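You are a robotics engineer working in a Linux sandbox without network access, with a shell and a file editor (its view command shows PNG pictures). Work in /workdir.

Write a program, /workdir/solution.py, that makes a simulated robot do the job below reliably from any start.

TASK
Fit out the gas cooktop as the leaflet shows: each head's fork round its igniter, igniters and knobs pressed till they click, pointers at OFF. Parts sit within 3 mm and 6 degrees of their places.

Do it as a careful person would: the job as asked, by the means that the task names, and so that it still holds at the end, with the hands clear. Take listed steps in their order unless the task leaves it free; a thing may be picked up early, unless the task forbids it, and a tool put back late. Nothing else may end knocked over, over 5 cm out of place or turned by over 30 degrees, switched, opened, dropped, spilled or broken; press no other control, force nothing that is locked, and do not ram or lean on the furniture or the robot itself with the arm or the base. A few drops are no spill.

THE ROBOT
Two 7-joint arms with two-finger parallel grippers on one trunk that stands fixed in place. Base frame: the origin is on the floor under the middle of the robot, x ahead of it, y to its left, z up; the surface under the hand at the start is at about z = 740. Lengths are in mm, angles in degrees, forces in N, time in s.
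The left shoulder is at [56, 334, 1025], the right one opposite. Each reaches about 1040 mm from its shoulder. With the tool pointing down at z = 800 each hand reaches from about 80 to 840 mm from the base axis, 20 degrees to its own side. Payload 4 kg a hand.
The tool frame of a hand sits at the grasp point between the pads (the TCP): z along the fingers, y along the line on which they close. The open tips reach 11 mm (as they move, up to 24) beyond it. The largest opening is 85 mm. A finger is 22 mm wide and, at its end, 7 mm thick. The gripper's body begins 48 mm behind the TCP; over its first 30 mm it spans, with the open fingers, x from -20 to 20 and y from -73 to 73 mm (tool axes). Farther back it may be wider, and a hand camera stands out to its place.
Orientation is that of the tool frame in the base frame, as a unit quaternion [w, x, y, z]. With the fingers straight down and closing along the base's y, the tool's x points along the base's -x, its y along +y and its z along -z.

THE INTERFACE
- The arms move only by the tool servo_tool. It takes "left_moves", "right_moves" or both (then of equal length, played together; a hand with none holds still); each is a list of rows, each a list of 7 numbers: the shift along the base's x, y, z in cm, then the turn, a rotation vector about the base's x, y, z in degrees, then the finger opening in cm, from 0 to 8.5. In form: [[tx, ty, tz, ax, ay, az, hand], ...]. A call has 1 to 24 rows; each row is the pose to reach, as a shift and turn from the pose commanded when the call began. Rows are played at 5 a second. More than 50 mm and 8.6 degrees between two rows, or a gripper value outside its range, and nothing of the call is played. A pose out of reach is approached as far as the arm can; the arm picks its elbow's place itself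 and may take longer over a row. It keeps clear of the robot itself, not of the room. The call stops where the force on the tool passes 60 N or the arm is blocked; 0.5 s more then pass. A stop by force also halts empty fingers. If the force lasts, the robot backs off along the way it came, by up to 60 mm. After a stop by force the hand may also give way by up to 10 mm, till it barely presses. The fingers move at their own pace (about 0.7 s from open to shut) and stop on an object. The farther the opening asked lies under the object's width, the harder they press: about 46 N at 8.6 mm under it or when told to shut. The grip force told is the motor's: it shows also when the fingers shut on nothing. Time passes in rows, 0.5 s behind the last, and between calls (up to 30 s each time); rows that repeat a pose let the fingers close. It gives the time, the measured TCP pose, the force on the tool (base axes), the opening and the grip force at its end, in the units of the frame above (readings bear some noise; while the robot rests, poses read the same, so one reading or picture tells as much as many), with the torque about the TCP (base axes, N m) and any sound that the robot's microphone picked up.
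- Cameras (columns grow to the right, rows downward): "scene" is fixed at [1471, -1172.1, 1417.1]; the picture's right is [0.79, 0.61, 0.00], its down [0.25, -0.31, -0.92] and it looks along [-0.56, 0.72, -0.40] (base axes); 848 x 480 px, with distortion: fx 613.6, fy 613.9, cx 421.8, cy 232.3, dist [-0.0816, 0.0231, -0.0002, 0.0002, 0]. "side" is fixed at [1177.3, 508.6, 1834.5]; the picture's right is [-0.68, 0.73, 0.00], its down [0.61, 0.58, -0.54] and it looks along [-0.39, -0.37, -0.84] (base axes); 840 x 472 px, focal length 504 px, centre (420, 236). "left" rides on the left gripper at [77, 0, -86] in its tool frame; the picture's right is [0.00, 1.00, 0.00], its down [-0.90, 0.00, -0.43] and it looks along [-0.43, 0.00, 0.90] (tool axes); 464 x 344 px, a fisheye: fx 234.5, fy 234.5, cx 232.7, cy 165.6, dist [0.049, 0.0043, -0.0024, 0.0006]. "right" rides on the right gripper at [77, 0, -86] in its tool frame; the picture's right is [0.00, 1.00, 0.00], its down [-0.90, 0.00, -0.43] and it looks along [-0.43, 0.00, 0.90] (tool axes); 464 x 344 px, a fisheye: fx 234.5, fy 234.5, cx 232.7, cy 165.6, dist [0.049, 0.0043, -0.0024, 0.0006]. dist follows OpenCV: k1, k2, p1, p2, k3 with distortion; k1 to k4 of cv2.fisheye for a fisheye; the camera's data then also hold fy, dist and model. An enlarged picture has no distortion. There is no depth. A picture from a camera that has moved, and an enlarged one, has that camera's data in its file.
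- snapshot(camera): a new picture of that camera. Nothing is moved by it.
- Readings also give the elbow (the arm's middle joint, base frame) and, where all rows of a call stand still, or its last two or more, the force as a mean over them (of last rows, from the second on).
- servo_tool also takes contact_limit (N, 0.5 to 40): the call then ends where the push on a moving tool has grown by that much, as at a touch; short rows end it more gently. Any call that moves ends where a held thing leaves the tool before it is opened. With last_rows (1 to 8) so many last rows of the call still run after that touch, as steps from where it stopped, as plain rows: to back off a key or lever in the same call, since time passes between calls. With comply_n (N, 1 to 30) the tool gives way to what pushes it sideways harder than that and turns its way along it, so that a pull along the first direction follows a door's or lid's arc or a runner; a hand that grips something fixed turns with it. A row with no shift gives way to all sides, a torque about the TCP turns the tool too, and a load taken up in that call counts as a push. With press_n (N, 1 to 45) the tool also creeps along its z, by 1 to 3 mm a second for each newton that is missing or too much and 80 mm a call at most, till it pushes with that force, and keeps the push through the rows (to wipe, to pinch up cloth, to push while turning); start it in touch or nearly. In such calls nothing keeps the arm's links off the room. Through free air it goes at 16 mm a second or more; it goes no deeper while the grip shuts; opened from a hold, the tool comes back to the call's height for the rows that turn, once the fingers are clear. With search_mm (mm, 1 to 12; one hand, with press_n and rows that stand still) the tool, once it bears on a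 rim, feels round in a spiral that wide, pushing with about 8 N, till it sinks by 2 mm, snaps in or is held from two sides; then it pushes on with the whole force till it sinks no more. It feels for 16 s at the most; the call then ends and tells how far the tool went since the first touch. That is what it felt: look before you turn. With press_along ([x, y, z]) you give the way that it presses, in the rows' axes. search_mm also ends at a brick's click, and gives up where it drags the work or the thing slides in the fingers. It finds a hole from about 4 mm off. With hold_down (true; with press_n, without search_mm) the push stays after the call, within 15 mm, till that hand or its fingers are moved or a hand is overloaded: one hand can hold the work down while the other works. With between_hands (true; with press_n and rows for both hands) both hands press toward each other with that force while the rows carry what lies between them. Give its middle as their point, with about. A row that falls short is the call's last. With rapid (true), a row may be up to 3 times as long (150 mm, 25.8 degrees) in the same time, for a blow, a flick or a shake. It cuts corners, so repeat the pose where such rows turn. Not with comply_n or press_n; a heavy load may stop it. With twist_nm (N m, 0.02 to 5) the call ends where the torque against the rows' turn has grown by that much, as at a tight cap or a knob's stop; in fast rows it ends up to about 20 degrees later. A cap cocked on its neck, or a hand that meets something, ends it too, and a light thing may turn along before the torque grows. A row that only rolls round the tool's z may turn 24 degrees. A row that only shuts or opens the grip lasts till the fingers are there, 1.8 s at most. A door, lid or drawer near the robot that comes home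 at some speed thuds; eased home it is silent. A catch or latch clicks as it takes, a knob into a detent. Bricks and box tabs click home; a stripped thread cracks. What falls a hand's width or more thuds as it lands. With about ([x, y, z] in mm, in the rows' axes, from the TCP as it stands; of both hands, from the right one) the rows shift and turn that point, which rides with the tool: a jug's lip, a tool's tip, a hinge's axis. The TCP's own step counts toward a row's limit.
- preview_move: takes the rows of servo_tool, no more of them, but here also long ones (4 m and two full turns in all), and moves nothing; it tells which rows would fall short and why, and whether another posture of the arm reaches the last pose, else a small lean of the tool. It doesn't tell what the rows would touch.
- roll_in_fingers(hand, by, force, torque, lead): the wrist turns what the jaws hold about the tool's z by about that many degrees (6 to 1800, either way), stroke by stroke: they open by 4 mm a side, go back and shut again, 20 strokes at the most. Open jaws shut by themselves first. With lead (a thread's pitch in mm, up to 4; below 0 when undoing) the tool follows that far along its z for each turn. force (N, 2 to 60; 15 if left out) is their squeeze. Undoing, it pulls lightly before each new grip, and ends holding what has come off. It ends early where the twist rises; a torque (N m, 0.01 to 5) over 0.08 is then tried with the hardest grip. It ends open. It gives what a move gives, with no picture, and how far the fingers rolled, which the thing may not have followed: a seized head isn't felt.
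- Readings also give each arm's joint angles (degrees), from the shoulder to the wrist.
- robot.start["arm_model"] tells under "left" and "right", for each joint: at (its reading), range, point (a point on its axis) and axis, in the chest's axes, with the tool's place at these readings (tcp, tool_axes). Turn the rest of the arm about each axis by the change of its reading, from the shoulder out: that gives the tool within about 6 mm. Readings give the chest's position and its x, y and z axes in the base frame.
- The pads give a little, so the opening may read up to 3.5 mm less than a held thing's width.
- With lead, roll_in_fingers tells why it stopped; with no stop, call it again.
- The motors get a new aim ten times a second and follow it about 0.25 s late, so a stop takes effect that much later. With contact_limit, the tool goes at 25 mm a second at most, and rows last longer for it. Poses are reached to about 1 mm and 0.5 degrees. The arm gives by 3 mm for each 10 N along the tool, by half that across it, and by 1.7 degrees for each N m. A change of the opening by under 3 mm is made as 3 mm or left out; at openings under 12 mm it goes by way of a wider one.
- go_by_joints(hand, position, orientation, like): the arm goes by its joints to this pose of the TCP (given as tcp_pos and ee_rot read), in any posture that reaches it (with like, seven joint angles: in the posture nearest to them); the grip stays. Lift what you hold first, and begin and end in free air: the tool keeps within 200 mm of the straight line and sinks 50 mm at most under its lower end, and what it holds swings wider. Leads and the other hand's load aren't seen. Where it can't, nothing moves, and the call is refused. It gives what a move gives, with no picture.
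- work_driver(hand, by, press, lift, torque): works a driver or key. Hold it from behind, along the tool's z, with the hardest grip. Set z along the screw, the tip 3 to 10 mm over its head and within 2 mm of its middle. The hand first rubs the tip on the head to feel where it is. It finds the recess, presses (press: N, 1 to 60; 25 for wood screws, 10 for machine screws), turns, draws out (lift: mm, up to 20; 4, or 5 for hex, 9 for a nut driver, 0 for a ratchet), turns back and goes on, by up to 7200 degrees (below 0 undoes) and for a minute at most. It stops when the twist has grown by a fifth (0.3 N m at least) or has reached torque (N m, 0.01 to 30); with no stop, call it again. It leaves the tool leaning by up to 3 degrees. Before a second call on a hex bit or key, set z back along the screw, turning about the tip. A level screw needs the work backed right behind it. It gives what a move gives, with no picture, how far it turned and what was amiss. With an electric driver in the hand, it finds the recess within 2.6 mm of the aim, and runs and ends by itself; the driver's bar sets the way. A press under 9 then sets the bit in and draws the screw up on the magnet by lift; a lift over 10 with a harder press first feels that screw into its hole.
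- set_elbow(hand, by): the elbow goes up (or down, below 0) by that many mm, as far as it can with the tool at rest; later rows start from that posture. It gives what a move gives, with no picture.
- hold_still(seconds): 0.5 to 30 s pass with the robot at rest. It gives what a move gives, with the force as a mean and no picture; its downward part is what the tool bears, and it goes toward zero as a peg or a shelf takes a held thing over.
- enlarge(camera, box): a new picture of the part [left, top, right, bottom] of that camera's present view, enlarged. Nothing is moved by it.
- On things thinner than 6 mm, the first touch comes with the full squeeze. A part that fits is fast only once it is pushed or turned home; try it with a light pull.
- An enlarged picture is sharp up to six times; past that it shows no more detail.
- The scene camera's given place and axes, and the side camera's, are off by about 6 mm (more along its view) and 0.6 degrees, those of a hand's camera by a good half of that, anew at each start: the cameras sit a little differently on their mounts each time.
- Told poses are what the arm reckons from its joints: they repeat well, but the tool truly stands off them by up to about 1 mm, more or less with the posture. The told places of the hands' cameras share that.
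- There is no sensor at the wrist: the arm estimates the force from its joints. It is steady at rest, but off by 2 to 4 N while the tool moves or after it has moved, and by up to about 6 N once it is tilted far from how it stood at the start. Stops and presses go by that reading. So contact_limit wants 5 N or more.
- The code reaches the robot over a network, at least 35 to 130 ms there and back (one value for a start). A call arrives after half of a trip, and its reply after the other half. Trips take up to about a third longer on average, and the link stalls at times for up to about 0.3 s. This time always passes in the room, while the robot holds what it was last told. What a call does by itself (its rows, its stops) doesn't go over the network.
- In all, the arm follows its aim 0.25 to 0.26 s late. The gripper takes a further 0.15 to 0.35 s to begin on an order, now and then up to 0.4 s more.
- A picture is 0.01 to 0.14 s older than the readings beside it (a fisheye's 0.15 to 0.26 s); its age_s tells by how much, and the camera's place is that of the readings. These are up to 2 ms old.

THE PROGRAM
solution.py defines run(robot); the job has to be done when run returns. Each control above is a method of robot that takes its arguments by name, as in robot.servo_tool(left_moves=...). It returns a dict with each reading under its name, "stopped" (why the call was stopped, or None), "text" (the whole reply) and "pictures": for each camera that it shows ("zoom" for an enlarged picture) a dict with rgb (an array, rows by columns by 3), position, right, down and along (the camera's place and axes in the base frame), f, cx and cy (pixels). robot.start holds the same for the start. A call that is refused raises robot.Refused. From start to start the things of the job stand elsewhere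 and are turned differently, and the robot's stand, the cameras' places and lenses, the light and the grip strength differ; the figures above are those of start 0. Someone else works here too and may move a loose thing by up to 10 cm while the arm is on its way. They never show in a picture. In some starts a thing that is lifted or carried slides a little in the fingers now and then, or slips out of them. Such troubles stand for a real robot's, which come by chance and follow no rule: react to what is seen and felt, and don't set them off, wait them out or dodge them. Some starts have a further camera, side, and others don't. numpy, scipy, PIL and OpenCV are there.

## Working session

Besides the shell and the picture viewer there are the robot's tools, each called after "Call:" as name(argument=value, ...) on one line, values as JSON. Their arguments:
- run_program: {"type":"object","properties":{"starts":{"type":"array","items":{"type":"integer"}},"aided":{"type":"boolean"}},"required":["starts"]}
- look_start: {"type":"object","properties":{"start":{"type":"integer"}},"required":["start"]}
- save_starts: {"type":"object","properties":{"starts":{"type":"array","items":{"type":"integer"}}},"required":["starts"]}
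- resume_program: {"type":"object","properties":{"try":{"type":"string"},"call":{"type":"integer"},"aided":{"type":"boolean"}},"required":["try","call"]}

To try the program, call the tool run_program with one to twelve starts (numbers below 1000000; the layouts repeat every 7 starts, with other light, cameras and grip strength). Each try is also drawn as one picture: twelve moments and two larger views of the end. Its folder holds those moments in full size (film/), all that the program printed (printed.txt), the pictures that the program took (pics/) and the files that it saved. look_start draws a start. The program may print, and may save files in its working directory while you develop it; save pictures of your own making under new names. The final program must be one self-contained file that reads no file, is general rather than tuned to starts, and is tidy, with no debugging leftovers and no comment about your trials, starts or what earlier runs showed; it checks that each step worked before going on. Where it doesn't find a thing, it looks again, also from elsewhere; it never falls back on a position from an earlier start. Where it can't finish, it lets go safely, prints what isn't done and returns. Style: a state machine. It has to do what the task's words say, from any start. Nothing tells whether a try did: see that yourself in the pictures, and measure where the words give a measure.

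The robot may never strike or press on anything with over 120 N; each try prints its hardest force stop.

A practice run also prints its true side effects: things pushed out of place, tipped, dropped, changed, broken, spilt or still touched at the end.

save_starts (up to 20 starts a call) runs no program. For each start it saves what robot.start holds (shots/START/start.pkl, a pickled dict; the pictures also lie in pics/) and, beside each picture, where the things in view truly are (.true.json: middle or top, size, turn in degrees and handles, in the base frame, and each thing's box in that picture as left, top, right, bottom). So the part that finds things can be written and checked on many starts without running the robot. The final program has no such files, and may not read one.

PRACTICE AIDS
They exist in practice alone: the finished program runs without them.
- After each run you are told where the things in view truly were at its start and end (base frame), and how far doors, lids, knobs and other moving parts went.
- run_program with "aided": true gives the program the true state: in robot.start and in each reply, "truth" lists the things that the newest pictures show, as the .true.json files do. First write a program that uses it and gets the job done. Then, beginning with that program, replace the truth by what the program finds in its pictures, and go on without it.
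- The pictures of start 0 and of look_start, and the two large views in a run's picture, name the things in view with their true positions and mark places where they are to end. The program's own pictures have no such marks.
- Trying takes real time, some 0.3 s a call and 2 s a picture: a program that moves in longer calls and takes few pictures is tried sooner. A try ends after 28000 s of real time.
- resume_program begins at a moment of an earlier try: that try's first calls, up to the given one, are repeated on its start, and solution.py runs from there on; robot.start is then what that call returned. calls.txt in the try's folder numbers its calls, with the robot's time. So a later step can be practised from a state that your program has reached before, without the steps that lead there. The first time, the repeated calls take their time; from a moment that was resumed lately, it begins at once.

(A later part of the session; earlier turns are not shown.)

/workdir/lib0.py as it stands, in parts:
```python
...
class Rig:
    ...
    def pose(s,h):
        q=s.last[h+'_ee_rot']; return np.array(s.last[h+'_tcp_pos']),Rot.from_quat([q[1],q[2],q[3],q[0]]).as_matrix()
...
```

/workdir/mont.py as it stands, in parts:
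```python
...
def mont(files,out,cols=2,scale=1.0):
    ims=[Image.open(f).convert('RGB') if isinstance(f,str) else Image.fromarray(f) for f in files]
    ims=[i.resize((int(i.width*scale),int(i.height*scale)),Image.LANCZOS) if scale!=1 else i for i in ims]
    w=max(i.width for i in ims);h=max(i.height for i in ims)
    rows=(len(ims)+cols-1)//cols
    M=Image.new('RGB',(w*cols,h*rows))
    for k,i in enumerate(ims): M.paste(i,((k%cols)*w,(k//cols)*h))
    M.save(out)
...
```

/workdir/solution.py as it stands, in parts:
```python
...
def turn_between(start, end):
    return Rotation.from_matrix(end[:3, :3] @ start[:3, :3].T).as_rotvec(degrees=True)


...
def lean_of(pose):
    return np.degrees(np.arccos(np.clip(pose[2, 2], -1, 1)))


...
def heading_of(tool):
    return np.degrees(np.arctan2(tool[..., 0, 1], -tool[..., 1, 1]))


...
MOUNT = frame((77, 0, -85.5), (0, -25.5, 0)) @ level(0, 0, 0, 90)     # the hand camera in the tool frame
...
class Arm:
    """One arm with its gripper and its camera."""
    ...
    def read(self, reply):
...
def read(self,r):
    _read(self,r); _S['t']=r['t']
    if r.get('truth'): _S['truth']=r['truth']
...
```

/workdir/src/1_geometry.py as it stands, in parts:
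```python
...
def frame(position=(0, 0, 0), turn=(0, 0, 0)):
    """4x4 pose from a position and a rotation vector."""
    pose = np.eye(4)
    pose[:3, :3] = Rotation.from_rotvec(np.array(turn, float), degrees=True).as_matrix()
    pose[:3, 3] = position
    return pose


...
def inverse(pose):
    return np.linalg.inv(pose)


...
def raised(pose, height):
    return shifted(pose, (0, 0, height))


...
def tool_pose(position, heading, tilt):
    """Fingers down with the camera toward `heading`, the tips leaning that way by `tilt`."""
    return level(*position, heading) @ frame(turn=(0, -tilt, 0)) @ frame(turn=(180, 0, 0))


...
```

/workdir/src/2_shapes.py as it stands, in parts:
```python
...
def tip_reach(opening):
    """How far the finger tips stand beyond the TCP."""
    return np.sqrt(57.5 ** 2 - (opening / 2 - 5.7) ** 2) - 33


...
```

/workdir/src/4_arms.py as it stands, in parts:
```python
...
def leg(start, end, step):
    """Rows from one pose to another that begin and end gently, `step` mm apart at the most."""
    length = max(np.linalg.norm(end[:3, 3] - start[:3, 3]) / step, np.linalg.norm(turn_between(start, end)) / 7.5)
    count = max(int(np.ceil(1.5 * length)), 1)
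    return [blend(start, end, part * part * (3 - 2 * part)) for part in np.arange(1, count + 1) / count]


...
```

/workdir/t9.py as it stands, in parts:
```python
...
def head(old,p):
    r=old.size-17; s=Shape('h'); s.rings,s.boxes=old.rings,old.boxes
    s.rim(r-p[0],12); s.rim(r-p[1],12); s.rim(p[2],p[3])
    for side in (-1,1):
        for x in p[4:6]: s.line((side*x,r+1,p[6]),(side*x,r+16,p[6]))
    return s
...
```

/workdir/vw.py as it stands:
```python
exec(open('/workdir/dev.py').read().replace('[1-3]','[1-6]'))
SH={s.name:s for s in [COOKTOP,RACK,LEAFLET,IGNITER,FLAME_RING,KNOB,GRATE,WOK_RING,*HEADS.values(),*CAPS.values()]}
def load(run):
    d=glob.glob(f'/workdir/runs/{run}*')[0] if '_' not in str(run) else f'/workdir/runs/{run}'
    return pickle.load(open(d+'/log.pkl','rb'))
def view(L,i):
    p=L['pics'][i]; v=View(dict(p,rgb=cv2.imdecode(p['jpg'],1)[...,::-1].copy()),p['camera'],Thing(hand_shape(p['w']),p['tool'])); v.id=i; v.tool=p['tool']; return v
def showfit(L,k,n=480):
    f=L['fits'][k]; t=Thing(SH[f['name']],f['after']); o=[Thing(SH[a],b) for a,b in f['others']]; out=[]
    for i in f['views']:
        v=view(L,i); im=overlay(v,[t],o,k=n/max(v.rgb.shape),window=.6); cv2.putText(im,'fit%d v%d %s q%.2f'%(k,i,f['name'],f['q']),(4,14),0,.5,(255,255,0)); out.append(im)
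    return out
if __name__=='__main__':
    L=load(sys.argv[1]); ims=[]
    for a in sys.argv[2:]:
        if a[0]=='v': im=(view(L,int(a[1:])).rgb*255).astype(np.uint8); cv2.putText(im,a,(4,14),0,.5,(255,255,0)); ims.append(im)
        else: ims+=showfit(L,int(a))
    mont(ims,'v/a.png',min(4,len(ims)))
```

View /workdir/start0/pics/000_scene.png

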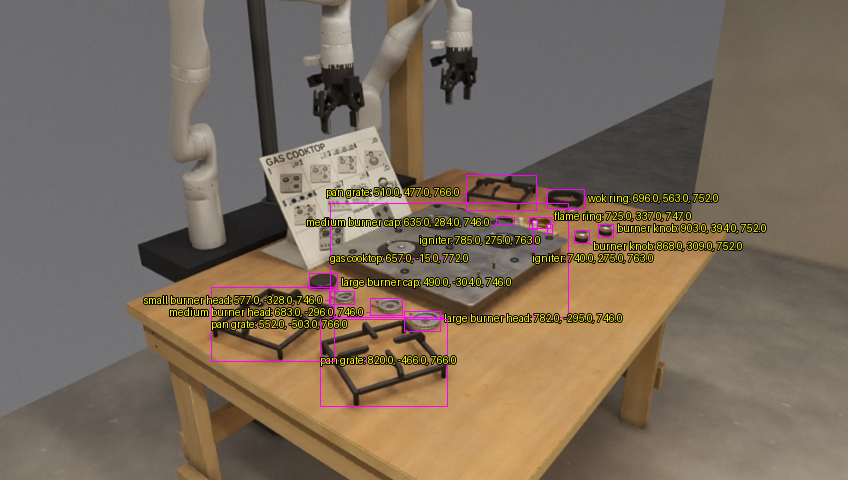

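```bash
cd /workdir && grep -E "^(APPROACH|   RESULT)" runs/009_start0/log.txt | cut -c1-150; awk '/^APPROACH/{n++} n==1' runs/009_start0/log.txt | cut -c1-200
```

```text
APPROACH t=58 real=58 small igniter igniter left cost 0.0
   RESULT small igniter OK click [-0.4  0.1  0.3 -0.   0.2]
APPROACH t=93 real=83 medium igniter igniter left cost 0.0
   RESULT medium igniter OK click [-0.4  0.1  0.9  0.3  0.1]
APPROACH t=126 real=104 large igniter igniter left cost 0.0
   RESULT large igniter OK click [ 0.3 -0.5  1.3 -0.3  1.1]
APPROACH t=162 real=130 medium head medium head right cost 0.4
   RESULT medium head OK  [0.7 0.5 0.7 0.1 1.7]
APPROACH t=198 real=156 large head large head right cost 0.6
   RESULT large head OK  [ 0.2  0.8 -0.3 -0.3  0.6]
APPROACH t=229 real=184 small head small head right cost 2.9
   RESULT small head OK  [-0.2 -0.2 -0.5 -0.5  0.8]
APPROACH t=259 real=209 flame ring flame ring left cost 1.7
   RESULT flame ring OK  [-0.1  0.1 -0.  -0.1  0.9]
APPROACH t=297 real=237 medium cap medium cap left cost 0.8
APPROACH t=318 real=252 medium cap medium cap left cost 0.8
   RESULT medium cap OK  [-2.5 -2.2  3.4  1.3  3.2]
APPROACH t=365 real=312 large cap large cap right cost 1.2
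   RESULT large cap OK  [-1.4  1.1 -1.  -0.1  2.3]
APPROACH t=398 real=338 small cap small cap left cost 2.0
   RESULT small cap OK  [-1.6  0.3  3.1  3.   0.5]
APPROACH t=450 real=418 small knob knob left cost 1.9
   RESULT small knob OK  [-0.4 -0.5  3.4 -1.   1.3]
APPROACH t=508 real=527 relay knob left cost 4.9
   RESULT relay OK  [-0.3  0.  -0.1 -0.   0.2]
APPROACH t=548 real=568 medium knob knob right cost 0.5
   RESULT medium knob OK click [ 0.2 -0.1  2.9  0.   0.3]
APPROACH t=604 real=639 relay knob left cost 5.8
   RESULT relay OK  [-0.  -0.4 -0.3 -0.2  0.4]
APPROACH t=640 real=669 large knob knob right cost 0.4
   RESULT large knob OK  [-2.4 -0.   0.2 -3.5  3.7]
APPROACH t=711 real=826 large grate grate right cost 0.3
   RESULT large grate OK  [ 0.6 -0.8 -0.4  0.1  0.2]
APPROACH t=743 real=855 small grate grate left cost 0.3
   RESULT small grate OK  [ 0.8 -0.2 -0.2  0.1  0.1]
APPROACH t=777 real=886 medium grate grate right cost 0.6
   RESULT medium grate OK  [-0.4 -0.3 -0.4  0.1  0. ]
APPROACH t=815 real=916 wok ring wok ring left cost 0.1
   RESULT wok ring OK  [ 0.3  0.4 -0.8 -0.3  0.1]
APPROACH t=58 real=58 small igniter igniter left cost 0.0
   #51 64.0 l n12  [736.9 273.7 850.8] h-5 t10 err [-0.   0.1  0.8] 0.4 F [ 0.2  0.6 -1. ] w 21.6 0.0 q [ 59.  24.  59. -13.]   
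      fit41 igniter v[37] q0.94 [738.7 274.9 745.4   0.    0. ] | vs truth [-1.3 -0.1 -1.1] yaw 0.0 tilt 0
GRASP t=64 real=60
   #53 65.6 l n5  [737.  275.6 810.8] h-5 t10 err [0.9 0.5 1.4] 0.3 F [ 1.4  1.  -0.7] w 21.6 0.0 q [ 61.  26.  55. -14.]   
   #54 67.0 l n4  [736.3 275.2 809.4] h-5 t10 err [ 0.2  0.1 -0. ] 0.3 F [ 0.3  1.2 -0.7] w 21.6 0.0 q [ 62.  26.  55. -15.]   
   #55 68.9 l n7 {'contact_limit': 8} [736.2 274.7 781.3] h-5 t10 err [ 0.1 -0.4 -0.1] 0.4 F [1.2 0.2 0.5] w 21.6 0.0 q [ 63.  27.  51. -15.]   
   #56 70.0 l n1  [736.2 274.7 781.4] h-5 t10 err [0.  0.  0.1] 0.0 F [1.2 0.  0.9] w 12.4 46.0 q [ 63.  27.  51. -15.]   
   #57 72.5 l n9  [735.7 275.6 801.6] h-5 t10 err [-0.4  0.5  0.2] 0.3 F [-0.5 -0.6 -2.5] w 12.4 46.2 q [ 62.  26.  54. -15.]   
      fit42 igniter v[38] q0.98 [738.6 274.9 766.6   0.6   0.4] | vs truth [-0.4  0.  -0.9] yaw -0.4 tilt 0
      held True [ 0.63 -0.08  1.76 -0.23 -0.18  0.31]
CARRY t=72 real=65
   #59 75.7 l n13  [695.4  97.5 860.9] h-22 t10 err [ 0.6 -0.2  0.2] 0.3 F [-0.6  0.7 -1.5] w 12.4 45.8 q [ 59.  27.  61. -13.]   
      fit43 igniter v[39] q0.95 [698.1  96.1 826.  -16.6   0.1] | vs truth [-0.9  0.1 -0.5] yaw -0.6 tilt 0
      held True [ 0.64 -0.1   1.94 -0.17 -0.03  0.31]
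      fit44 cooktop v[40, 41] q0.95 [656.2 -15.1 785.3  88.4   0. ] | vs truth [-0.8 -0.1 -0.7] yaw 0.4 tilt 0
ALIGN t=76 real=69
   #63 78.0 l n7  [713.4  89.9 834.4] h-22 t10 err [0.3 0.5 0.6] 0.1 F [-1.  -0.4  0.6] w 12.4 45.5 q [ 55.  27.  61. -12.]   
   #64 79.3 l n4  [712.8  89.3 834.5] h-22 t10 err [-0.3 -0.1  0.7] 0.1 F [-0.4  0.   0.6] w 12.4 45.3 q [ 55.  27.  61. -12.]   
   #65 80.7 l n4  [712.7  89.2 833.3] h-22 t10 err [-0.4 -0.2 -0.5] 0.1 F [-0.4 -0.2 -0.9] w 12.4 45.9 q [ 55.  27.  61. -12.]   
   #66 82.0 l n4  [713.7  89.3 834. ] h-22 t10 err [ 0.6 -0.1  0.2] 0.1 F [ 0.4 -0.2 -0.8] w 12.4 46.2 q [ 54.  27.  61. -12.]   
      fit45 igniter v[42] q0.93 [716.4  88.  799.  -16.6   0.1] | vs truth [-0.6  0.  -0.5] yaw -0.6 tilt 0
      held True [ 0.66 -0.13  1.92 -0.21 -0.09  0.31]
SEAT_PART t=82 real=74
   #68 84.0 l n7 {'contact_limit': 8} [713.7  89.6 822.9] h-22 t10 err [0.5 0.2 3.5] 0.3 F [-1.  -1.1  3.5] w 12.4 45.9 q [ 54.  28.  60. -12.]   
   #69 85.0 l n2  [713.7  89.5 822.9] h-22 t10 err [ 0.  -0.1  2.5] 0.1 F [-2.4 -0.3  6. ] w 12.4 46.1 q [ 54.  28.  60. -12.]   
   #70 85.9 l n2  [713.6  89.5 822.8] h-22 t10 err [-0.1  0.   2.4] 0.3 F [-4.8  0.6 10. ] w 12.4 46.1 q [ 55.  28.  60. -12.]   
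   #71 86.9 l n2  [713.6  89.6 822.7] h-22 t10 err [0.  0.1 2.4] 0.1 F [-5.9  1.1 12.7] w 12.4 45.4 q [ 55.  28.  60. -12.]   
   #72 87.8 l n2  [713.6  89.6 822.7] h-22 t10 err [0.  0.  2.5] 0.1 F [-7.5  1.9 16.4] w 12.4 45.7 q [ 55.  28.  60. -13.]   
   #73 88.7 l n2  [713.2  89.7 821.7] h-22 t10 err [-0.4  0.1  1.5] 0.1 F [-9.8  3.6 18.2] w 12.4 46.0 q [ 55.  28.  59. -13.] snap  
   #74 89.7 l n2  [713.3  89.7 821.8] h-22 t10 err [  0.1   0.  -10.7] 0.3 F [-2.   0.5  3. ] w 12.4 46.2 q [ 55.  28.  60. -12.]   
RELEASE t=90 real=80
   #75 91.2 l n1  [713.2  89.8 821.7] h-22 t10 err [-0.1  0.1 -0.1] 0.1 F [-0.5 -0.1 -0.6] w 21.9 0.1 q [ 56.  28.  59. -12.]   
   #76 93.4 l n8  [713.7  89.6 888.7] h-22 t10 err [ 0.5 -0.2 -3. ] 0.4 F [ 1.2  1.5 -3.2] w 21.9 0.1 q [ 50.  26.  68. -10.]   
CHECK t=93 real=81
      fit46 igniter v[43] q0.90 [715.8  88.4 787.  -16.6   0.2] | vs truth [-1.2  0.4 -0.5] yaw -0.6 tilt 0
   RESULT small igniter OK click [-0.4  0.1  0.3 -0.   0.2]
CHOOSE_MOVE t=93 real=82
```

```bash
cd /workdir && awk '/^APPROACH/{n++} n==11' runs/009_start0/log.txt | sed -n '/^ALIGN/,$p' | cut -c1-190;  awk '/^APPROACH/{n++} n==13' runs/009_start0/log.txt | sed -n '/^SEAT/,$p' | cut -c1-190
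```

```text
ALIGN t=420 real=353
   #292 423.4 l n8  [747.4  89.5 836. ] h-21 t9 err [0.8 1.  0.6] 0.2 F [ 0.  -0.2 -2.2] w 45.2 45.6 q [41. 14. 67. -4.]   
   #293 424.8 l n4  [746.4  87.2 835.8] h-22 t9 err [-0.2 -1.3  0.4] 0.2 F [-1.2 -0.4 -1.8] w 45.2 45.5 q [42. 15. 67. -4.]   
   #294 426.1 l n4  [746.8  89.4 835.1] h-22 t10 err [ 0.2  0.9 -0.3] 0.3 F [ 1.2  0.4 -2.7] w 45.2 46.1 q [42. 15. 66. -3.]   
   #295 427.5 l n4  [746.7  88.1 835.6] h-22 t10 err [ 0.1 -0.4  0.2] 0.3 F [ 1.4  1.7 -2.3] w 45.2 45.3 q [42. 15. 67. -4.]   
      fit105 small cap v[105] q0.76 [749.8  86.8 810.5 112.9   1.7] | vs truth [ 0.6 -0.1  1. ] yaw -2.1 tilt 1
      held True [-1.26 -1.41  2.15 -1.14  1.86 -0.29]
SEAT_PART t=428 real=360
   #297 429.3 l n6 {'contact_limit': 8} [747.   88.3 827.2] h-21 t8 err [ 0.7 -0.1  4.4] 0.5 F [-0.9 -0.4  4. ] w 45.2 45.3 q [39. 14. 69. -3.]   
   #298 446.2 l n3 {'press_n': 10, 'press_along': [0, 0, -1], 'search_mm': 4} [746.4  86.7 826.7] h-19 t9 err [-0.6 -1.6 -0.5] 2.8 F [5.  0.3 3.9] w 45.2 45.6 q [40. 14. 68. -6.]   ['the lef
RELEASE t=446 real=409
   #299 447.8 l n1  [746.3  87.2 826.5] h-19 t9 err [-0.1  0.5 -0.2] 0.1 F [ 0.2 -0.8 -1.9] w 55.3 0.1 q [40. 14. 68. -6.]   
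   #300 449.9 l n8  [741.8  85.6 889.6] h-19 t8 err [-4.5 -1.6 -6.9] 0.7 F [ 1.  -0.3 -2.3] w 55.3 0.1 q [34. 13. 77. -5.]   
CHECK t=450 real=412
      fit106 small cap v[106] q0.45 [749.7  86.  803.  116.    0.5] | vs truth [0.7 0.  2.5] yaw -2.0 tilt 0
   RESULT small cap OK  [-1.6  0.3  3.1  3.   0.5]
CHOOSE_MOVE t=450 real=413
SEAT_PART t=543 real=557
   #358 544.6 l n4 {'contact_limit': 8} [711.3 -70.9 812.2] h-8 t20 err [0.4 0.1 2.7] 0.2 F [0.5 0.7 2.1] w 35.5 45.8 q [ 47.  10.  53. -32.]   ['stops so far: 1']
RELEASE t=545 real=559
   #359 545.7 l n1  [711.4 -70.8 809.9] h-8 t19 err [ 0.1  0.1 -2.3] 0.1 F [-0.2  1.7  0.4] w 47.3 0.0 q [ 47.  10.  53. -32.]   ['stops so far: 1']
   #360 547.9 l n8  [711.3 -71.  880.1] h-8 t20 err [-0.1 -0.2  0.2] 0.1 F [-0.3  1.1 -1. ] w 47.3 0.0 q [ 42.   9.  61. -31.]   ['stops so far: 1']
CHECK t=548 real=563
      fit118 knob v[120] q0.98 [716.4 -72.  784.8  58.4   0.2] | vs truth [-98.6  -6.   -6.7] yaw -28.6 tilt 0
   RESULT relay OK  [-0.3  0.  -0.1 -0.   0.2]
CHOOSE_MOVE t=548 real=564
```

```bash
cd /workdir && awk '/^APPROACH/{n++} n==8' runs/009_start0/log.txt | cut -c1-230;  awk '/^APPROACH/{n++} n==15' runs/009_start0/log.txt | sed -n '/^SEAT/,$p' | cut -c1-190
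```

```text
APPROACH t=297 real=237 medium cap medium cap left cost 0.8
   #219 301.4 l n16  [632.9 284.1 835.7] h-5 t10 err [ 0.7 -0.4  0.9] 0.2 F [-1.1 -1.4 -1. ] w 65.3 0.1 q [ 87.  23.  43. -17.]   
      fit83 medium cap v[85] q0.89 [634.2 284.3 739.5  90.    0. ] | vs truth [-0.8  0.3  0. ] yaw -0.0 tilt 0
GRASP t=301 real=240
   #221 303.1 l n5  [633.  284.2 779.7] h-5 t10 err [ 0.7 -0.3  0.5] 0.2 F [ 1.  -0.6 -1.5] w 65.3 0.1 q [ 90.  25.  36. -19.]   
   #222 304.4 l n4  [632.  284.9 779.5] h-5 t10 err [-0.3  0.4  0.3] 0.2 F [ 0.9  0.1 -1.3] w 65.3 0.1 q [ 90.  25.  36. -19.]   
   #223 305.8 l n4  [632.5 284.5 779. ] h-5 t10 err [ 0.2  0.  -0.2] 0.4 F [-0.2  2.4 -1.5] w 65.3 0.1 q [ 90.  25.  35. -19.]   
   #224 307.1 l n4 {'contact_limit': 8} [632.3 284.8 763.7] h-5 t10 err [-0.   0.3 -0.5] 0.2 F [-0.2 -0.2 -1.2] w 65.3 0.1 q [ 90.  25.  34. -19.]   
   #225 309.0 l n1  [632.4 284.7 764.1] h-5 t10 err [ 0.1 -0.1  0.4] 0.0 F [ 0.  -0.1 -1.1] w 54.7 45.6 q [ 90.  25.  34. -19.]   
   #226 311.3 l n9  [632.1 284.2 784. ] h-5 t10 err [-0.2 -0.3 -0.2] 0.2 F [ 1.2  1.3 -3.4] w 54.7 45.5 q [ 90.  24.  36. -19.]   
      fit84 medium cap v[86] q0.89 [633.5 283.7 759.   90.    0.3] | vs truth [-0.5 -0.3 -0.5] yaw 0.0 tilt 0
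      held True [-0.06 -0.17  0.44 -0.31  0.   -0.04]
CARRY t=311 real=246
   #228 312.7 l n15  [623.9 272.1 817.9] h-7 t10 err [113.9 157.6 -43.7] 20.1 F [ 1.1 -0.7 -1.2] w 42.8 1.1 q [ 90.  23.  40. -18.]  stopped in row 4 (left hand): the held thing left the tool; the commanded pose is now the measure
      held False [-0.06 -0.17  0.44 -0.31  0.   -0.04]
PUT_BACK t=313 real=247
   #229 314.2 l n1  [624.  272.2 818. ] h-6 t10 err [0.1 0.1 0.1] 0.1 F [ 0.2 -0.2 -1.1] w 65.3 0.0 q [ 90.  23.  39. -18.]   
   #230 316.0 l n6  [623.8 271.8 888.2] h-6 t10 err [-0.2 -0.4  0.2] 0.0 F [ 0.1  0.7 -0.7] w 65.3 0.0 q [ 86.  20.  49. -14.]   
SEARCH t=316 real=249
   #231 317.9 l n7  [633.3 284.1 990.3] h-5 t5 err [-0.2  0.4 -0.6] 0.4 F [ 0.5 -0.4 -0.8] w 85.2 0.1 q [ 67.  16.  73. -10.]   
      fit85 small cap v[87] q0.63 [484.2 268.2 740.9  90.    0. ] | vs truth [0.2 0.2 1.4] yaw -2.0 tilt 0
      fit86 knob v[87] q0.88 [764.9 463.9 739.6  64.2   0. ] | vs truth [-138.1   69.9    0.1] yaw -21.8 tilt 0
      fit87 rack v[87] q0.71 [739.6 274.2 737.7   0.1   0. ] 
      fit88 medium cap v[88] q1.00 [632.4 284.3 740.2  90.    0. ] | vs truth [-0.6  0.3  0.7] yaw -1.0 tilt 0
   lost: []
CHOOSE_MOVE t=318 real=251
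SEAT_PART t=635 real=661
   #419 636.8 l n4 {'contact_limit': 8} [ 714.6 -133.6  812.2] h-21 t30 err [ 0.6 -0.3  2.3] 0.2 F [0.4 0.8 0.8] w 37.6 45.6 q [ 55.   3.  35. -20.]   ['stops so far: 1']
RELEASE t=637 real=663
   #420 638.0 l n1  [ 714.6 -133.2  810.4] h-21 t30 err [ 0.   0.4 -1.8] 0.1 F [-0.3  0.8  0.3] w 47.6 0.0 q [ 55.   3.  34. -20.]   ['stops so far: 1']
   #421 640.1 l n8  [ 714.6 -133.   880.6] h-21 t30 err [0.  0.2 0.2] 0.1 F [-1.2  0.   0.1] w 47.6 0.1 q [ 52.   3.  42. -19.]   ['stops so far: 1']
CHECK t=640 real=668
      fit131 knob v[135] q1.00 [ 722.5 -136.7  785.    63.4    0.4] | vs truth [-0.6  0.2 -0.5] yaw 0.4 tilt 0
   RESULT relay OK  [-0.  -0.4 -0.3 -0.2  0.4]
CHOOSE_MOVE t=640 real=668
```

```bash
cd /workdir && awk '/^APPROACH/{n++} n==12' runs/009_start0/log.txt | cut -c1-330 | sed -e 's/q \[[^]]*\]//' ;  awk '/^APPROACH/{n++} n==14' runs/009_start0/log.txt | sed -n '/^SEAT/,$p' | cut -c1-190 | sed -e 's/q \[[^]]*\]//'
```

```text
APPROACH t=450 real=418 small knob knob left cost 1.9
   #302 458.2 l n12  [861.6 312.3 838.4] h-22 t30 err [0.7 0.3 0.3] 0.4 F [-0.5  0.5  0.7] w 47.3 0.0    
      fit107 knob v[107] q0.99 [867.3 309.4 739.2  92.6   0. ] | vs truth [-0.7  0.4 -0.3] yaw -0.4 tilt 0
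GRASP t=458 real=423
   #304 459.8 l n5  [861.3 311.7 795.6] h-22 t30 err [ 1.  -0.5  1.1] 0.2 F [-0.7 -0.4  0.3] w 47.3 0.0    
   #305 461.2 l n4  [860.4 312.5 794.3] h-22 t30 err [ 0.1  0.3 -0.2] 0.2 F [-0.9 -0.1  0.7] w 47.3 0.2    
   #306 463.1 l n7 {'contact_limit': 8} [859.8 311.8 766.9] h-22 t30 err [-0.5 -0.4 -0.1] 0.5 F [-1.2  2.2  1.7] w 47.3 0.0    
   #307 464.9 l n1  [859.8 311.7 767.1] h-22 t30 err [ 0.  -0.1  0.2] 0.0 F [-1.3  2.1  1.7] w 35.2 45.0    
   #308 467.1 l n8  [860.5 313.  786.8] h-23 t30 err [ 0.2  0.8 -0.2] 0.2 F [-0.7  2.1 -1.9] w 35.2 45.5    
      fit108 knob v[108] q1.00 [868.2 309.3 758.5  91.2   0.5] | vs truth [-0.9  0.3 -1. ] yaw 0.2 tilt 0
      held True [-0.59 -1.38  0.57 -0.43 -0.14 -1.33]
CARRY t=467 real=430
   #310 472.1 l n21  [777.2 -47.7 862.8] h-25 t30 err [ 0.5 -0.3  1.5] 0.4 F [-0.4 -0.5  1.3] w 35.2 45.1    
      fit109 knob v[109] q0.98 [784.5 -51.5 834.5  88.3   0.3] | vs truth [-0.6  0.5 -1. ] yaw 0.3 tilt 0
      held True [-0.61 -1.36  0.62 -0.37 -0.07 -1.42]
      fit110 cooktop v[110, 111] q0.75 [655.6 -13.9 785.2  88.3   0.1] | vs truth [-1.4  1.1 -0.8] yaw 0.3 tilt 0
ALIGN t=472 real=436
   #314 474.5 l n8  [807.3 -61.4 836.7] h-25 t30 err [1.1 0.3 1.3] 0.1 F [-0.9  0.2 -0.6] w 35.2 44.8    
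   #315 475.8 l n4  [806.1 -62.2 835.1] h-25 t30 err [-0.1 -0.5 -0.3] 0.1 F [ 0.1 -0.1 -0.1] w 35.2 45.1    
   #316 477.2 l n4  [806.1 -62.2 835. ] h-25 t30 err [-0.1 -0.5 -0.4] 0.1 F [ 0.1  0.1 -0.2] w 35.2 44.7    
   #317 478.5 l n4  [806.  -61.  835.6] h-25 t29 err [-0.2  0.7  0.2] 0.7 F [ 1.2  0.8 -1.8] w 35.2 44.9    
      fit111 knob v[112] q0.98 [813.2 -64.8 807.2  88.6   0.5] | vs truth [-0.7  0.1 -1.3] yaw -0.4 tilt 1
      held True [-0.64 -1.36  0.62 -0.35 -0.   -1.41]
SEAT_PART t=478 real=444
   #319 481.1 l n10 {'contact_limit': 8} [807.5 -61.8 818.5] h-25 t30 err [ 1.3 -0.1  5.6] 0.4 F [-2.2  0.5  4.3] w 35.2 45.4    
   #320 482.1 l n2  [807.5 -61.7 818.5] h-25 t30 err [0.  0.1 2.5] 0.0 F [-4.   1.5  7.3] w 35.2 44.8    
   #321 483.0 l n2  [807.5 -61.7 818.5] h-25 t30 err [0.  0.  2.5] 0.2 F [-5.3  2.1  9.4] w 35.2 44.7    
   #322 484.0 l n2  [807.5 -61.7 818.4] h-25 t30 err [0.  0.  2.4] 0.2 F [-6.8  3.  12.1] w 35.2 45.4    
   #323 484.9 l n2  [807.4 -61.7 818.4] h-25 t30 err [-0.1  0.   2.5] 0.0 F [-8.   3.4 14. ] w 35.2 45.3    
   #324 485.9 l n2  [807.4 -61.8 818.3] h-25 t30 err [ 0.  -0.1  2.4] 0.2 F [-10.2   4.9  17. ] w 35.2 44.8    
   #325 486.8 l n2  [807.4 -61.8 818.3] h-25 t30 err [0.  0.  2.5] 0.1 F [-11.4   5.7  18.5] w 35.2 44.9    
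   #326 487.8 l n2  [807.4 -61.8 818.2] h-25 t31 err [0.  0.  2.4] 0.3 F [-13.6   7.1  21.8] w 35.2 45.3    
   #327 488.7 l n2  [807.4 -61.8 818.1] h-25 t31 err [0.  0.  2.4] 0.1 F [-15.2   7.8  23.8] w 35.2 45.0    
   #328 489.6 l n2  [807.4 -61.8 818. ] h-25 t31 err [0.  0.  2.4] 0.2 F [-16.1   8.4  25.5] w 35.2 45.3    
   #329 490.6 l n2  [807.2 -61.9 818. ] h-25 t31 err [-0.2 -0.1  2.5] 0.1 F [-18.2   9.5  28.1] w 35.2 44.8    
   #330 491.5 l n2  [807.2 -61.9 817.8] h-25 t31 err [0.  0.  2.3] 0.2 F [-18.3   8.8  29.4] w 35.2 44.9    
   #331 492.5 l n2  [808.3 -62.2 815.9] h-25 t31 err [ 1.1 -0.3  0.6] 0.3 F [-18.4   8.6  30.5] w 35.2 45.5    
   #332 493.4 l n2  [808.8 -62.4 815.1] h-25 t32 err [ 0.5 -0.2  1.7] 0.1 F [-17.3   9.2  31.9] w 35.2 45.8    
   #333 494.4 l n2  [810.5 -63.2 811.5] h-25 t32 err [ 1.7 -0.8 -1.1] 0.3 F [-14.3   6.3  30.3] w 35.2 45.5    
   #334 495.3 l n2  [810.5 -63.2 811.5] h-25 t32 err [0.  0.  2.5] 0.2 F [-14.5   6.2  32.4] w 35.2 45.3    
   #335 496.8 l n2  [810.5 -63.1 811.5] h-25 t32 err [0.  0.1 2.5] 0.0 F [-5.9  1.   3.5] w 35.2 43.9   stopped in row 2 (left hand): the arm was blocked; the commanded pose is now the measured one ['stops so far: 1']
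   #336 504.4 l n3 {'press_n': 30, 'press_along': [0, 0, -1], 'search_mm': 3} [809.7 -62.9 811.5] h-25 t32 err [-0.8  0.2  0. ] 1.0 F [0.4 1.9 0.3] w 35.2 44.8   stopped in row 3 (left hand): it sank and bears again, or is held from two sides; the commanded pose is now the measured one ['the left tool went sin
RELEASE t=504 real=514
   #337 505.5 l n1  [810.6 -63.1 811. ] h-25 t32 err [ 0.9 -0.2 -0.5] 0.0 F [-1.5  0.1 -1.2] w 47.3 0.1    ['stops so far: 1']
   #338 507.6 l n8  [810.3 -63.4 881.2] h-25 t33 err [-0.3 -0.3  0.2] 0.1 F [-0.9 -0.3 -1. ] w 47.3 0.0    ['stops so far: 1']
CHECK t=508 real=518
      fit112 knob v[113] q0.98 [814.7 -66.  790.5  87.3   1.3] | vs truth [-0.6  0.2 -1. ] yaw 0.3 tilt 0
   RESULT small knob OK  [-0.4 -0.5  3.4 -1.   1.3]
CHOOSE_MOVE t=508 real=518
SEAT_PART t=587 real=600
   #387 590.0 r n10 {'contact_limit': 8} [ 809.2 -129.5  818.5] h20 t20 err [ 0.5 -0.7  5. ] 0.3 F [ 1.  -0.3  2.2] w 35.5 45.5   stopped in row 10 (right hand): the force
   #388 591.0 r n2  [ 809.2 -129.5  818.4] h20 t20 err [0.  0.  2.4] 0.0 F [-0.5 -0.8  5.4] w 35.5 45.1    ['stops so far: 1']
   #389 591.9 r n2  [ 809.2 -129.5  818.3] h20 t20 err [0.  0.  2.4] 0.1 F [-1.7 -1.2  7.4] w 35.5 45.6    ['stops so far: 1']
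   #390 592.8 r n2  [ 809.2 -129.5  818.3] h20 t20 err [0.  0.  2.5] 0.0 F [-3.  -1.5  9.6] w 35.5 45.5    ['stops so far: 1']
   #391 593.8 r n2  [ 809.2 -129.5  818.2] h20 t20 err [0.  0.  2.4] 0.1 F [-4.7 -2.  12.9] w 35.2 45.3    ['stops so far: 1']
   #392 594.7 r n2  [ 809.2 -129.5  818.2] h20 t20 err [0.  0.  2.5] 0.0 F [-5.9 -2.4 15.1] w 35.2 45.5    ['stops so far: 1']
   #393 595.7 r n2  [ 809.2 -129.5  818.1] h20 t20 err [0.  0.  2.4] 0.0 F [-7.6 -2.9 18.2] w 35.2 45.9    ['stops so far: 1']
   #394 596.6 r n2  [ 809.2 -129.5  818.1] h20 t20 err [0.  0.  2.5] 0.1 F [-8.8 -3.3 20.4] w 35.2 45.8    ['stops so far: 1']
   #395 597.5 r n2  [ 809.2 -129.5  818. ] h20 t21 err [0.  0.  2.4] 0.2 F [-10.6  -3.8  23.6] w 35.2 45.1    ['stops so far: 1']
   #396 598.5 r n2  [ 809.2 -129.5  817.8] h20 t21 err [0.  0.  2.3] 0.3 F [-12.5  -4.3  25.9] w 35.2 45.7    ['stops so far: 1']
   #397 599.4 r n2  [ 808.8 -129.3  816.8] h20 t21 err [-0.4  0.2  1.5] 0.2 F [-14.3  -4.   27.9] w 35.2 45.4  snap  ['stops so far: 1']
   #398 600.8 r n4  [ 808.9 -129.3  816.9] h20 t20 err [  0.1   0.  -22.7] 0.5 F [0.4 0.1 3.5] w 35.2 44.9    ['stops so far: 1']
RELEASE t=601 real=633
   #399 601.9 r n1  [ 809.1 -129.2  815.8] h20 t20 err [ 0.2  0.1 -1.1] 0.4 F [-0.2 -0.1 -0.5] w 47.3 0.1    ['stops so far: 1']
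   #400 604.1 r n8  [ 809.3 -129.5  886.1] h20 t20 err [ 0.2 -0.3  0.3] 0.0 F [ 1.2 -1.1 -1.2] w 47.3 0.0    ['stops so far: 1']
CHECK t=604 real=636
      fit125 knob v[128] q0.95 [ 813.  -127.   791.    88.3    0.3] | vs truth [ -1.9 -61.   -0.5] yaw 1.3 tilt 0
   RESULT medium knob OK click [ 0.2 -0.1  2.9  0.   0.3]
CHOOSE_MOVE t=604 real=637
```

```bash
cd /workdir && sed -n '315,320p' runs/009_start0/calls.txt | cut -c1-200; mkdir -p exp; cat > exp/head.py <<'EOF'
import time
np.set_printoptions(precision=2,suppress=True,linewidth=250)
def mkarm(robot,name):
    a=Arm.__new__(Arm); a.robot,a.name,a.side=robot,name,1 if name=='left' else -1; a.mount=MOUNT; a.read(robot.start); a.opening=0 if a.squeeze>5 else a.width
    a.lens=dict(f=234.5,cx=232.7,cy=165.6,rgb=np.zeros((344,464,3)))
    return a
def sv(a,poses,tag='',**o):
    t0=time.time(); rows=[np.r_[(p-a.pose)[:3,3]/10,turn_between(a.pose,p),a.opening/10].tolist() for p in poses]
    try: r=a.robot.servo_tool(**{a.name+'_moves':rows},**o)
    except a.robot.Refused as e: print('refused',e); return
    a.read(r)
    print('%.1f'%r['t'],tag,o or '',a.pose[:3,3].round(1),'h%.1f t%.1f'%(heading_of(a.pose),180-lean_of(a.pose)),'F',a.force,'M',r[a.name+'_moment'],'w',a.width,a.squeeze,r.get('heard') or '',(a.stopped or '')[:90],'real %.1f'%(time.time()-t0))
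    return r
EOF
cat > exp/e1.py <<'EOF'
def run(robot):
    a=mkarm(robot,'left')
    sv(a,[a.pose]*5,press_n=15,press_along=[0,0,-1])
    sv(a,[a.pose]*3)
    sv(a,[a.pose]*5,press_n=15,press_along=[0,0,-1],hold_down=True)
    sv(a,[a.pose]*5,press_n=22,press_along=[0,0,-1],comply_n=2)
    sv(a,[a.pose]*10,press_n=22,press_along=[0,0,-1],comply_n=2)
    sv(a,[a.pose]*10,press_n=30,press_along=[0,0,-1],comply_n=2)
    sv(a,[a.pose]*3)
EOF
cat > ex.sh <<'EOF'
#!/bin/bash
cd /workdir; cat src/[1-5]*.py exp/head.py exp/$1.py > solution.py; python3 -m py_compile solution.py
EOF
chmod +x ex.sh; ./ex.sh e1
```

```text
315 475.8 s servo_tool
316 477.2 s servo_tool
317 478.5 s servo_tool
318 478.6 s enlarge
319 481.1 s servo_tool
320 482.1 s servo_tool
```

Call:
resume_program(try="009_start0", call=319)

```text
start 0: the program ran to its end; ended at 494 s after 7 calls; force stops 0; side effects: ck knob0 is still touched; picture: runs/010_start0/film.png
truly, at the start (base frame, mm): gas cooktop middle [657.0, -15.0, 772.0], turned 88.0 degrees; large burner head middle [782.0, -295.0, 746.0], turned 94.0 degrees; large burner cap middle [490.0, -304.0, 746.0], turned 82.0 degrees; pan grate middle [820.0, -466.0, 766.0], turned 65.0 degrees; medium burner head middle [683.0, -296.0, 746.0], turned 101.0 degrees; medium burner cap middle [635.0, 284.0, 746.0], turned 75.0 degrees; pan grate middle [552.0, -503.0, 766.0], turned 100.0 degrees; small burner head middle [577.0, -328.0, 746.0], turned 95.0 degrees; small burner cap middle [484.0, 268.0, 746.0], turned 57.0 degrees; pan grate middle [510.0, 477.0, 766.0], turned 102.0 degrees; flame ring middle [725.0, 337.0, 747.0], turned 86.0 degrees; wok ring middle [696.0, 563.0, 752.0], turned 89.0 degrees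; igniter middle [785.0, 275.0, 763.0], turned 90.0 degrees; burner knob middle [868.0, 309.0, 752.0], turned 93.0 degrees; igniter middle [740.0, 275.0, 763.0], turned 90.0 degrees; burner knob middle [903.0, 394.0, 752.0], turned 86.0 degrees
truly, at the end (base frame, mm): gas cooktop middle [657.0, -15.0, 772.0], turned 88.0 degrees; large burner head middle [569.0, -117.0, 800.0], turned 88.0 degrees; large burner cap middle [577.0, -119.0, 815.0], turned 84.0 degrees; pan grate middle [820.0, -466.0, 766.0], turned 65.0 degrees; medium burner head middle [541.0, 93.0, 800.0], turned 87.0 degrees; medium burner cap middle [549.0, 92.0, 807.0], turned 55.0 degrees; pan grate middle [552.0, -503.0, 766.0], turned 100.0 degrees; small burner head middle [741.0, 87.0, 800.0], turned 88.0 degrees; small burner cap middle [749.0, 86.0, 807.0], turned 83.0 degrees; pan grate middle [510.0, 477.0, 766.0], turned 102.0 degrees; flame ring middle [577.0, -118.0, 807.0], turned 3.0 degrees; wok ring middle [696.0, 563.0, 752.0], turned 89.0 degrees; igniter middle [536.0, -116.0, 804.0], turned 54.0 degrees; burner knob middle [815.0, -66.0, 803.0], turned 88.0 degrees; igniter middle [717.0, 88.0, 804.0], turned 74.0 degrees; burner knob middle [903.0, 394.0, 752.0], turned 86.0 degrees
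482.7  {'press_n': 15, 'press_along': [0, 0, -1]} [807.5 -61.6 818.4] h-25.4 t30.1 F [-7.9  3.6 14.1] M [0.28, 0.03, 0.05] w 35.2 45.2   real 5.1
483.8   [807.5 -61.6 818.4] h-25.4 t30.1 F [-8.1  3.5 14. ] M [0.27, -0.02, 0.03] w 35.2 45.1   real 3.9
485.4  {'press_n': 15, 'press_along': [0, 0, -1], 'hold_down': True} [807.5 -61.6 818.4] h-25.4 t30.1 F [-8.8  4.  14.9] M [0.24, -0.01, 0.04] w 35.2 44.9   real 5.0
486.9  {'press_n': 22, 'press_along': [0, 0, -1], 'comply_n': 2} [807.  -61.4 818.2] h-25.4 t31.3 F [-3.   1.2 19.2] M [0.18, -0.15, -0.02] w 35.2 45.5   real 5.1
489.4  {'press_n': 22, 'press_along': [0, 0, -1], 'comply_n': 2} [806.9 -61.3 818. ] h-25.3 t31.7 F [-2.5  1.1 21.7] M [0.15, -0.21, -0.02] w 35.2 45.5   real 7.8
492.5  {'press_n': 30, 'press_along': [0, 0, -1], 'comply_n': 2} [806.3 -61.  816.5] h-25.2 t33.1 F [ 1.  -1.2  1.4] M [0.32, 0.07, 0.06] w 35.2 45.4 snap stopped in row 10 (left hand): the arm was blocked; the commanded pose is now the measured real 9.7
493.6   [806.4 -61.  816.5] h-25.2 t33.1 F [ 2.5 -2.1  1.7] M [0.26, 0.01, 0.04] w 35.2 44.8   real 3.3
```

```bash
cd /workdir && cat > exp/e2.py <<'EOF'
def run(robot):
    a=mkarm(robot,'left')
    a.opening=47; sv(a,[a.pose])
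    a.read(robot.hold_still(seconds=0.5))
    sv(a,leg(a.pose,raised(a.pose,50),20)+[raised(a.pose,50)]*2)
    a.opening=10
    tip=frame((-10,0,tip_reach(10)))
    P=tool_pose((814.3,-65.5,817),-25,30)@inverse(tip)
    sv(a,leg(a.pose,raised(P,6),20)+[raised(P,6)]*3)
    sv(a,[raised(P,h) for h in (4,2,0,-2,-2)],contact_limit=6)
    for f in (15,25,35,45,45):
        r=sv(a,[a.pose]*6,press_n=f,press_along=[0,0,-1],comply_n=2)
    print(r['text'][:1500])
    sv(a,[a.pose]*3)
    sv(a,leg(a.pose,raised(a.pose,70),20)+[raised(a.pose,70)]*2)
EOF
./ex.sh e2
```

```text
(no output)
```

Call:
resume_program(try="009_start0", call=319)

```text
start 0: the program ran to its end; ended at 502 s after 12 calls; force stops 0; side effects: none; picture: runs/011_start0/film.png
truly, at the start (base frame, mm): gas cooktop middle [657.0, -15.0, 772.0], turned 88.0 degrees; large burner head middle [782.0, -295.0, 746.0], turned 94.0 degrees; large burner cap middle [490.0, -304.0, 746.0], turned 82.0 degrees; pan grate middle [820.0, -466.0, 766.0], turned 65.0 degrees; medium burner head middle [683.0, -296.0, 746.0], turned 101.0 degrees; medium burner cap middle [635.0, 284.0, 746.0], turned 75.0 degrees; pan grate middle [552.0, -503.0, 766.0], turned 100.0 degrees; small burner head middle [577.0, -328.0, 746.0], turned 95.0 degrees; small burner cap middle [484.0, 268.0, 746.0], turned 57.0 degrees; pan grate middle [510.0, 477.0, 766.0], turned 102.0 degrees; flame ring middle [725.0, 337.0, 747.0], turned 86.0 degrees; wok ring middle [696.0, 563.0, 752.0], turned 89.0 degrees; igniter middle [785.0, 275.0, 763.0], turned 90.0 degrees; burner knob middle [868.0, 309.0, 752.0], turned 93.0 degrees; igniter middle [740.0, 275.0, 763.0], turned 90.0 degrees; burner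 knob middle [903.0, 394.0, 752.0], turned 86.0 degrees
truly, at the end (base frame, mm): gas cooktop middle [657.0, -15.0, 772.0], turned 88.0 degrees; large burner head middle [569.0, -117.0, 800.0], turned 88.0 degrees; large burner cap middle [577.0, -119.0, 815.0], turned 84.0 degrees; pan grate middle [820.0, -466.0, 766.0], turned 65.0 degrees; medium burner head middle [541.0, 93.0, 800.0], turned 87.0 degrees; medium burner cap middle [549.0, 92.0, 807.0], turned 55.0 degrees; pan grate middle [552.0, -503.0, 766.0], turned 100.0 degrees; small burner head middle [741.0, 87.0, 800.0], turned 88.0 degrees; small burner cap middle [749.0, 86.0, 807.0], turned 83.0 degrees; pan grate middle [510.0, 477.0, 766.0], turned 102.0 degrees; flame ring middle [577.0, -118.0, 807.0], turned 3.0 degrees; wok ring middle [696.0, 563.0, 752.0], turned 89.0 degrees; igniter middle [536.0, -116.0, 804.0], turned 54.0 degrees; burner knob middle [815.0, -66.0, 803.0], turned 89.0 degrees; igniter middle [717.0, 88.0, 804.0], turned 74.0 degrees; burner knob middle [903.0, 394.0, 752.0], turned 86.0 degrees
  [811.5 -63.4 849.2] h-24.9 t30.0 F [-0.7  0.  -0.7] M [0.05, -0.25, -0.11] w 10.0 0.0   real 0.7
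488.6  {'contact_limit': 6} [811.2 -64.6 842.9] h-24.9 t30.1 F [-1.1 -0.2  2.1] M [0.08, -0.22, -0.05] w 10.4 0.0   real 1.8
490.3  {'press_n': 15, 'press_along': [0, 0, -1], 'comply_n': 2} [810.9 -64.4 842.7] h-24.9 t31.0 F [-2.6  0.5 13.5] M [0.07, -0.23, -0.05] w 10.4 0.0   real 4.6
492.0  {'press_n': 25, 'press_along': [0, 0, -1], 'comply_n': 2} [810.3 -64.3 842.3] h-24.8 t31.9 F [-2.9  0.3 22.7] M [0.1, -0.21, -0.05] w 10.4 0.1   real 4.4
494.3  {'press_n': 35, 'press_along': [0, 0, -1], 'comply_n': 2} [810.5 -64.4 842.6] h-24.8 t32.9 F [-1.9 -1.4  0.8] M [0.21, -0.32, 0.04] w 10.4 0.7  stopped in row 6 (left hand): the arm was blocked (hand on something outside); the command real 5.6
496.5  {'press_n': 45, 'press_along': [0, 0, -1], 'comply_n': 2} [810.3 -64.4 841.4] h-24.7 t35.0 F [-5.6  0.7  4.3] M [0.12, -0.33, -0.04] w 10.0 0.1 snap stopped in row 6 (left hand): the arm was blocked (hand on something outside); the command real 5.4
498.8  {'press_n': 45, 'press_along': [0, 0, -1], 'comply_n': 2} [810.6 -64.2 841.3] h-24.7 t36.7 F [-4.   2.5  4.4] M [-0.06, -0.17, -0.25] w 10.0 0.1  stopped in row 6 (left hand): the arm was blocked (hand on something outside); the command real 5.0
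t: 498.8
left_tcp_pos: [810.6, -64.2, 841.3]
left_ee_rot: [0.068, 0.927, -0.203, 0.307]
left_ft_force: [-4.0, 2.5, 4.4]
left_mean force: [-9.81, 3.91, 20.95]
left_moment: [-0.06, -0.17, -0.25]
left_gripper_width: 10.0
left_grip_force: 0.1
left_joint angles: [26.3, 63.4, -5.7, 50.3, 13.1, 30.3, -11.7]
left_elbow: [399.0, 168.0, 1214.0]
right_tcp_pos: [539.6, -430.6, 1060.7]
right_ee_rot: [0.0, 0.996, 0.003, 0.086]
right_ft_force: [-0.8, 1.0, 1.1]
right_mean force: [-0.76, -0.69, -0.04]
right_moment: [0.01, -0.09, -0.03]
right_gripper_width: 75.7
right_grip_force: 0.1
right_joint angles: [-0.9, 18.0, 17.7, 83.5, -8.9, 70.0, 19.9]
right_elbow: [191.9, -337.9, 1424.0]
left joints allow a turn about the tool's z of: [210.0, -200.0]
chest position: [-0.2, 0.1, 1024.7]
chest axes: [[1.0, 0.0, 0.0001], [0.0, 1.0, 0.0], [-0.0001, 0.0, 1.0]]
stops so far: 3
stopped in row 6 (left hand): the arm was blocked (hand on something outside); the commanded pose is now the measured one
499.9   [810.7 -64.2 841.2] h-24.6 t36.8 F [-1.8  1.6  3.6] M [-0.11, -0.17, -0.27] w 10.0 0.0   real 2.5
502.1   [810.2 -64.1 910.1] h-24.7 t36.7 F [-1.3  1.8 -1.8] M [-0.2, -0.47, -0.25] w 10.0 0.1   real 1.8
```

```bash
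cd /workdir && grep -E "fit[0-9]+ (small|medium|large) cap" runs/009_start0/log.txt | sed -n '7,40p' | cut -c1-140; python3 - <<'EOF'
exec(open('vw.py').read().split("if __name__")[0])
L=load('009')
ims=[]
for i in (85,86,105,106):
    im=(view(L,i).rgb**.6*255).astype(np.uint8); im=cv2.resize(im,None,fx=480/max(im.shape),fy=480/max(im.shape),interpolation=cv2.INTER_CUBIC); ims.append(im)
mont(ims,'v/a.png',4)
EOF
```

```text
      fit85 small cap v[87] q0.63 [484.2 268.2 740.9  90.    0. ] | vs truth [0.2 0.2 1.4] yaw -2.0 tilt 0
      fit88 medium cap v[88] q1.00 [632.4 284.3 740.2  90.    0. ] | vs truth [-0.6  0.3  0.7] yaw -1.0 tilt 0
      fit89 medium cap v[89] q0.90 [632.7 284.2 739.7  90.    0. ] | vs truth [-0.3  0.2  0.2] yaw -1.0 tilt 0
      fit90 medium cap v[90] q0.85 [632.6 284.  758.3  90.    1. ] | vs truth [-0.5  0.1 -1.2] yaw -0.0 tilt 1
      fit91 medium cap v[91] q0.70 [513.2 113.1 836.8  68.4   1.9] | vs truth [ 1.4 -0.8  1.3] yaw 0.4 tilt 0
      fit93 medium cap v[93] q0.77 [548.4  94.2 810.3  68.4   0.8] | vs truth [ 1.4 -0.7  0.8] yaw 0.4 tilt 2
      fit94 medium cap v[94] q0.54 [550.2  90.7 804.   70.    3.2] | vs truth [ 1.5 -1.5  3.5] yaw 0.0 tilt 0
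      fit95 large cap v[95] q0.85 [ 489.2 -303.2  741.2   90.     0. ] | vs truth [-0.8  0.8  1.7] yaw -2.0 tilt 0
      fit96 large cap v[96] q0.76 [ 490.5 -301.3  760.3   90.     1.5] | vs truth [0.7 1.8 1.8] yaw -2.0 tilt 1
      fit97 large cap v[97] q0.77 [ 533.1 -135.4  844.    92.8    1. ] | vs truth [1.1 1.7 1.5] yaw -2.2 tilt 2
      fit99 large cap v[99] q0.70 [ 577.6 -115.6  821.2   92.7    0.1] | vs truth [0.6 1.4 1.7] yaw -2.3 tilt 2
      fit100 large cap v[100] q0.72 [ 576.3 -117.9  809.4   92.7    2.3] | vs truth [-0.4  1.1  0.9] yaw -1.3 tilt 0
      fit101 small cap v[101] q0.91 [483.2 268.5 739.7  90.    0. ] | vs truth [-0.8  0.5  0.2] yaw -2.0 tilt 0
      fit102 small cap v[102] q0.92 [483.6 267.6 760.   89.4   0.8] | vs truth [-0.5 -0.4 -0.5] yaw -1.6 tilt 0
      fit103 small cap v[103] q0.85 [714.8 102.1 835.3 112.8   0.6] | vs truth [-0.2  0.1 -0.2] yaw -2.2 tilt 1
      fit105 small cap v[105] q0.76 [749.8  86.8 810.5 112.9   1.7] | vs truth [ 0.6 -0.1  1. ] yaw -2.1 tilt 1
      fit106 small cap v[106] q0.45 [749.7  86.  803.  116.    0.5] | vs truth [0.7 0.  2.5] yaw -2.0 tilt 0
```

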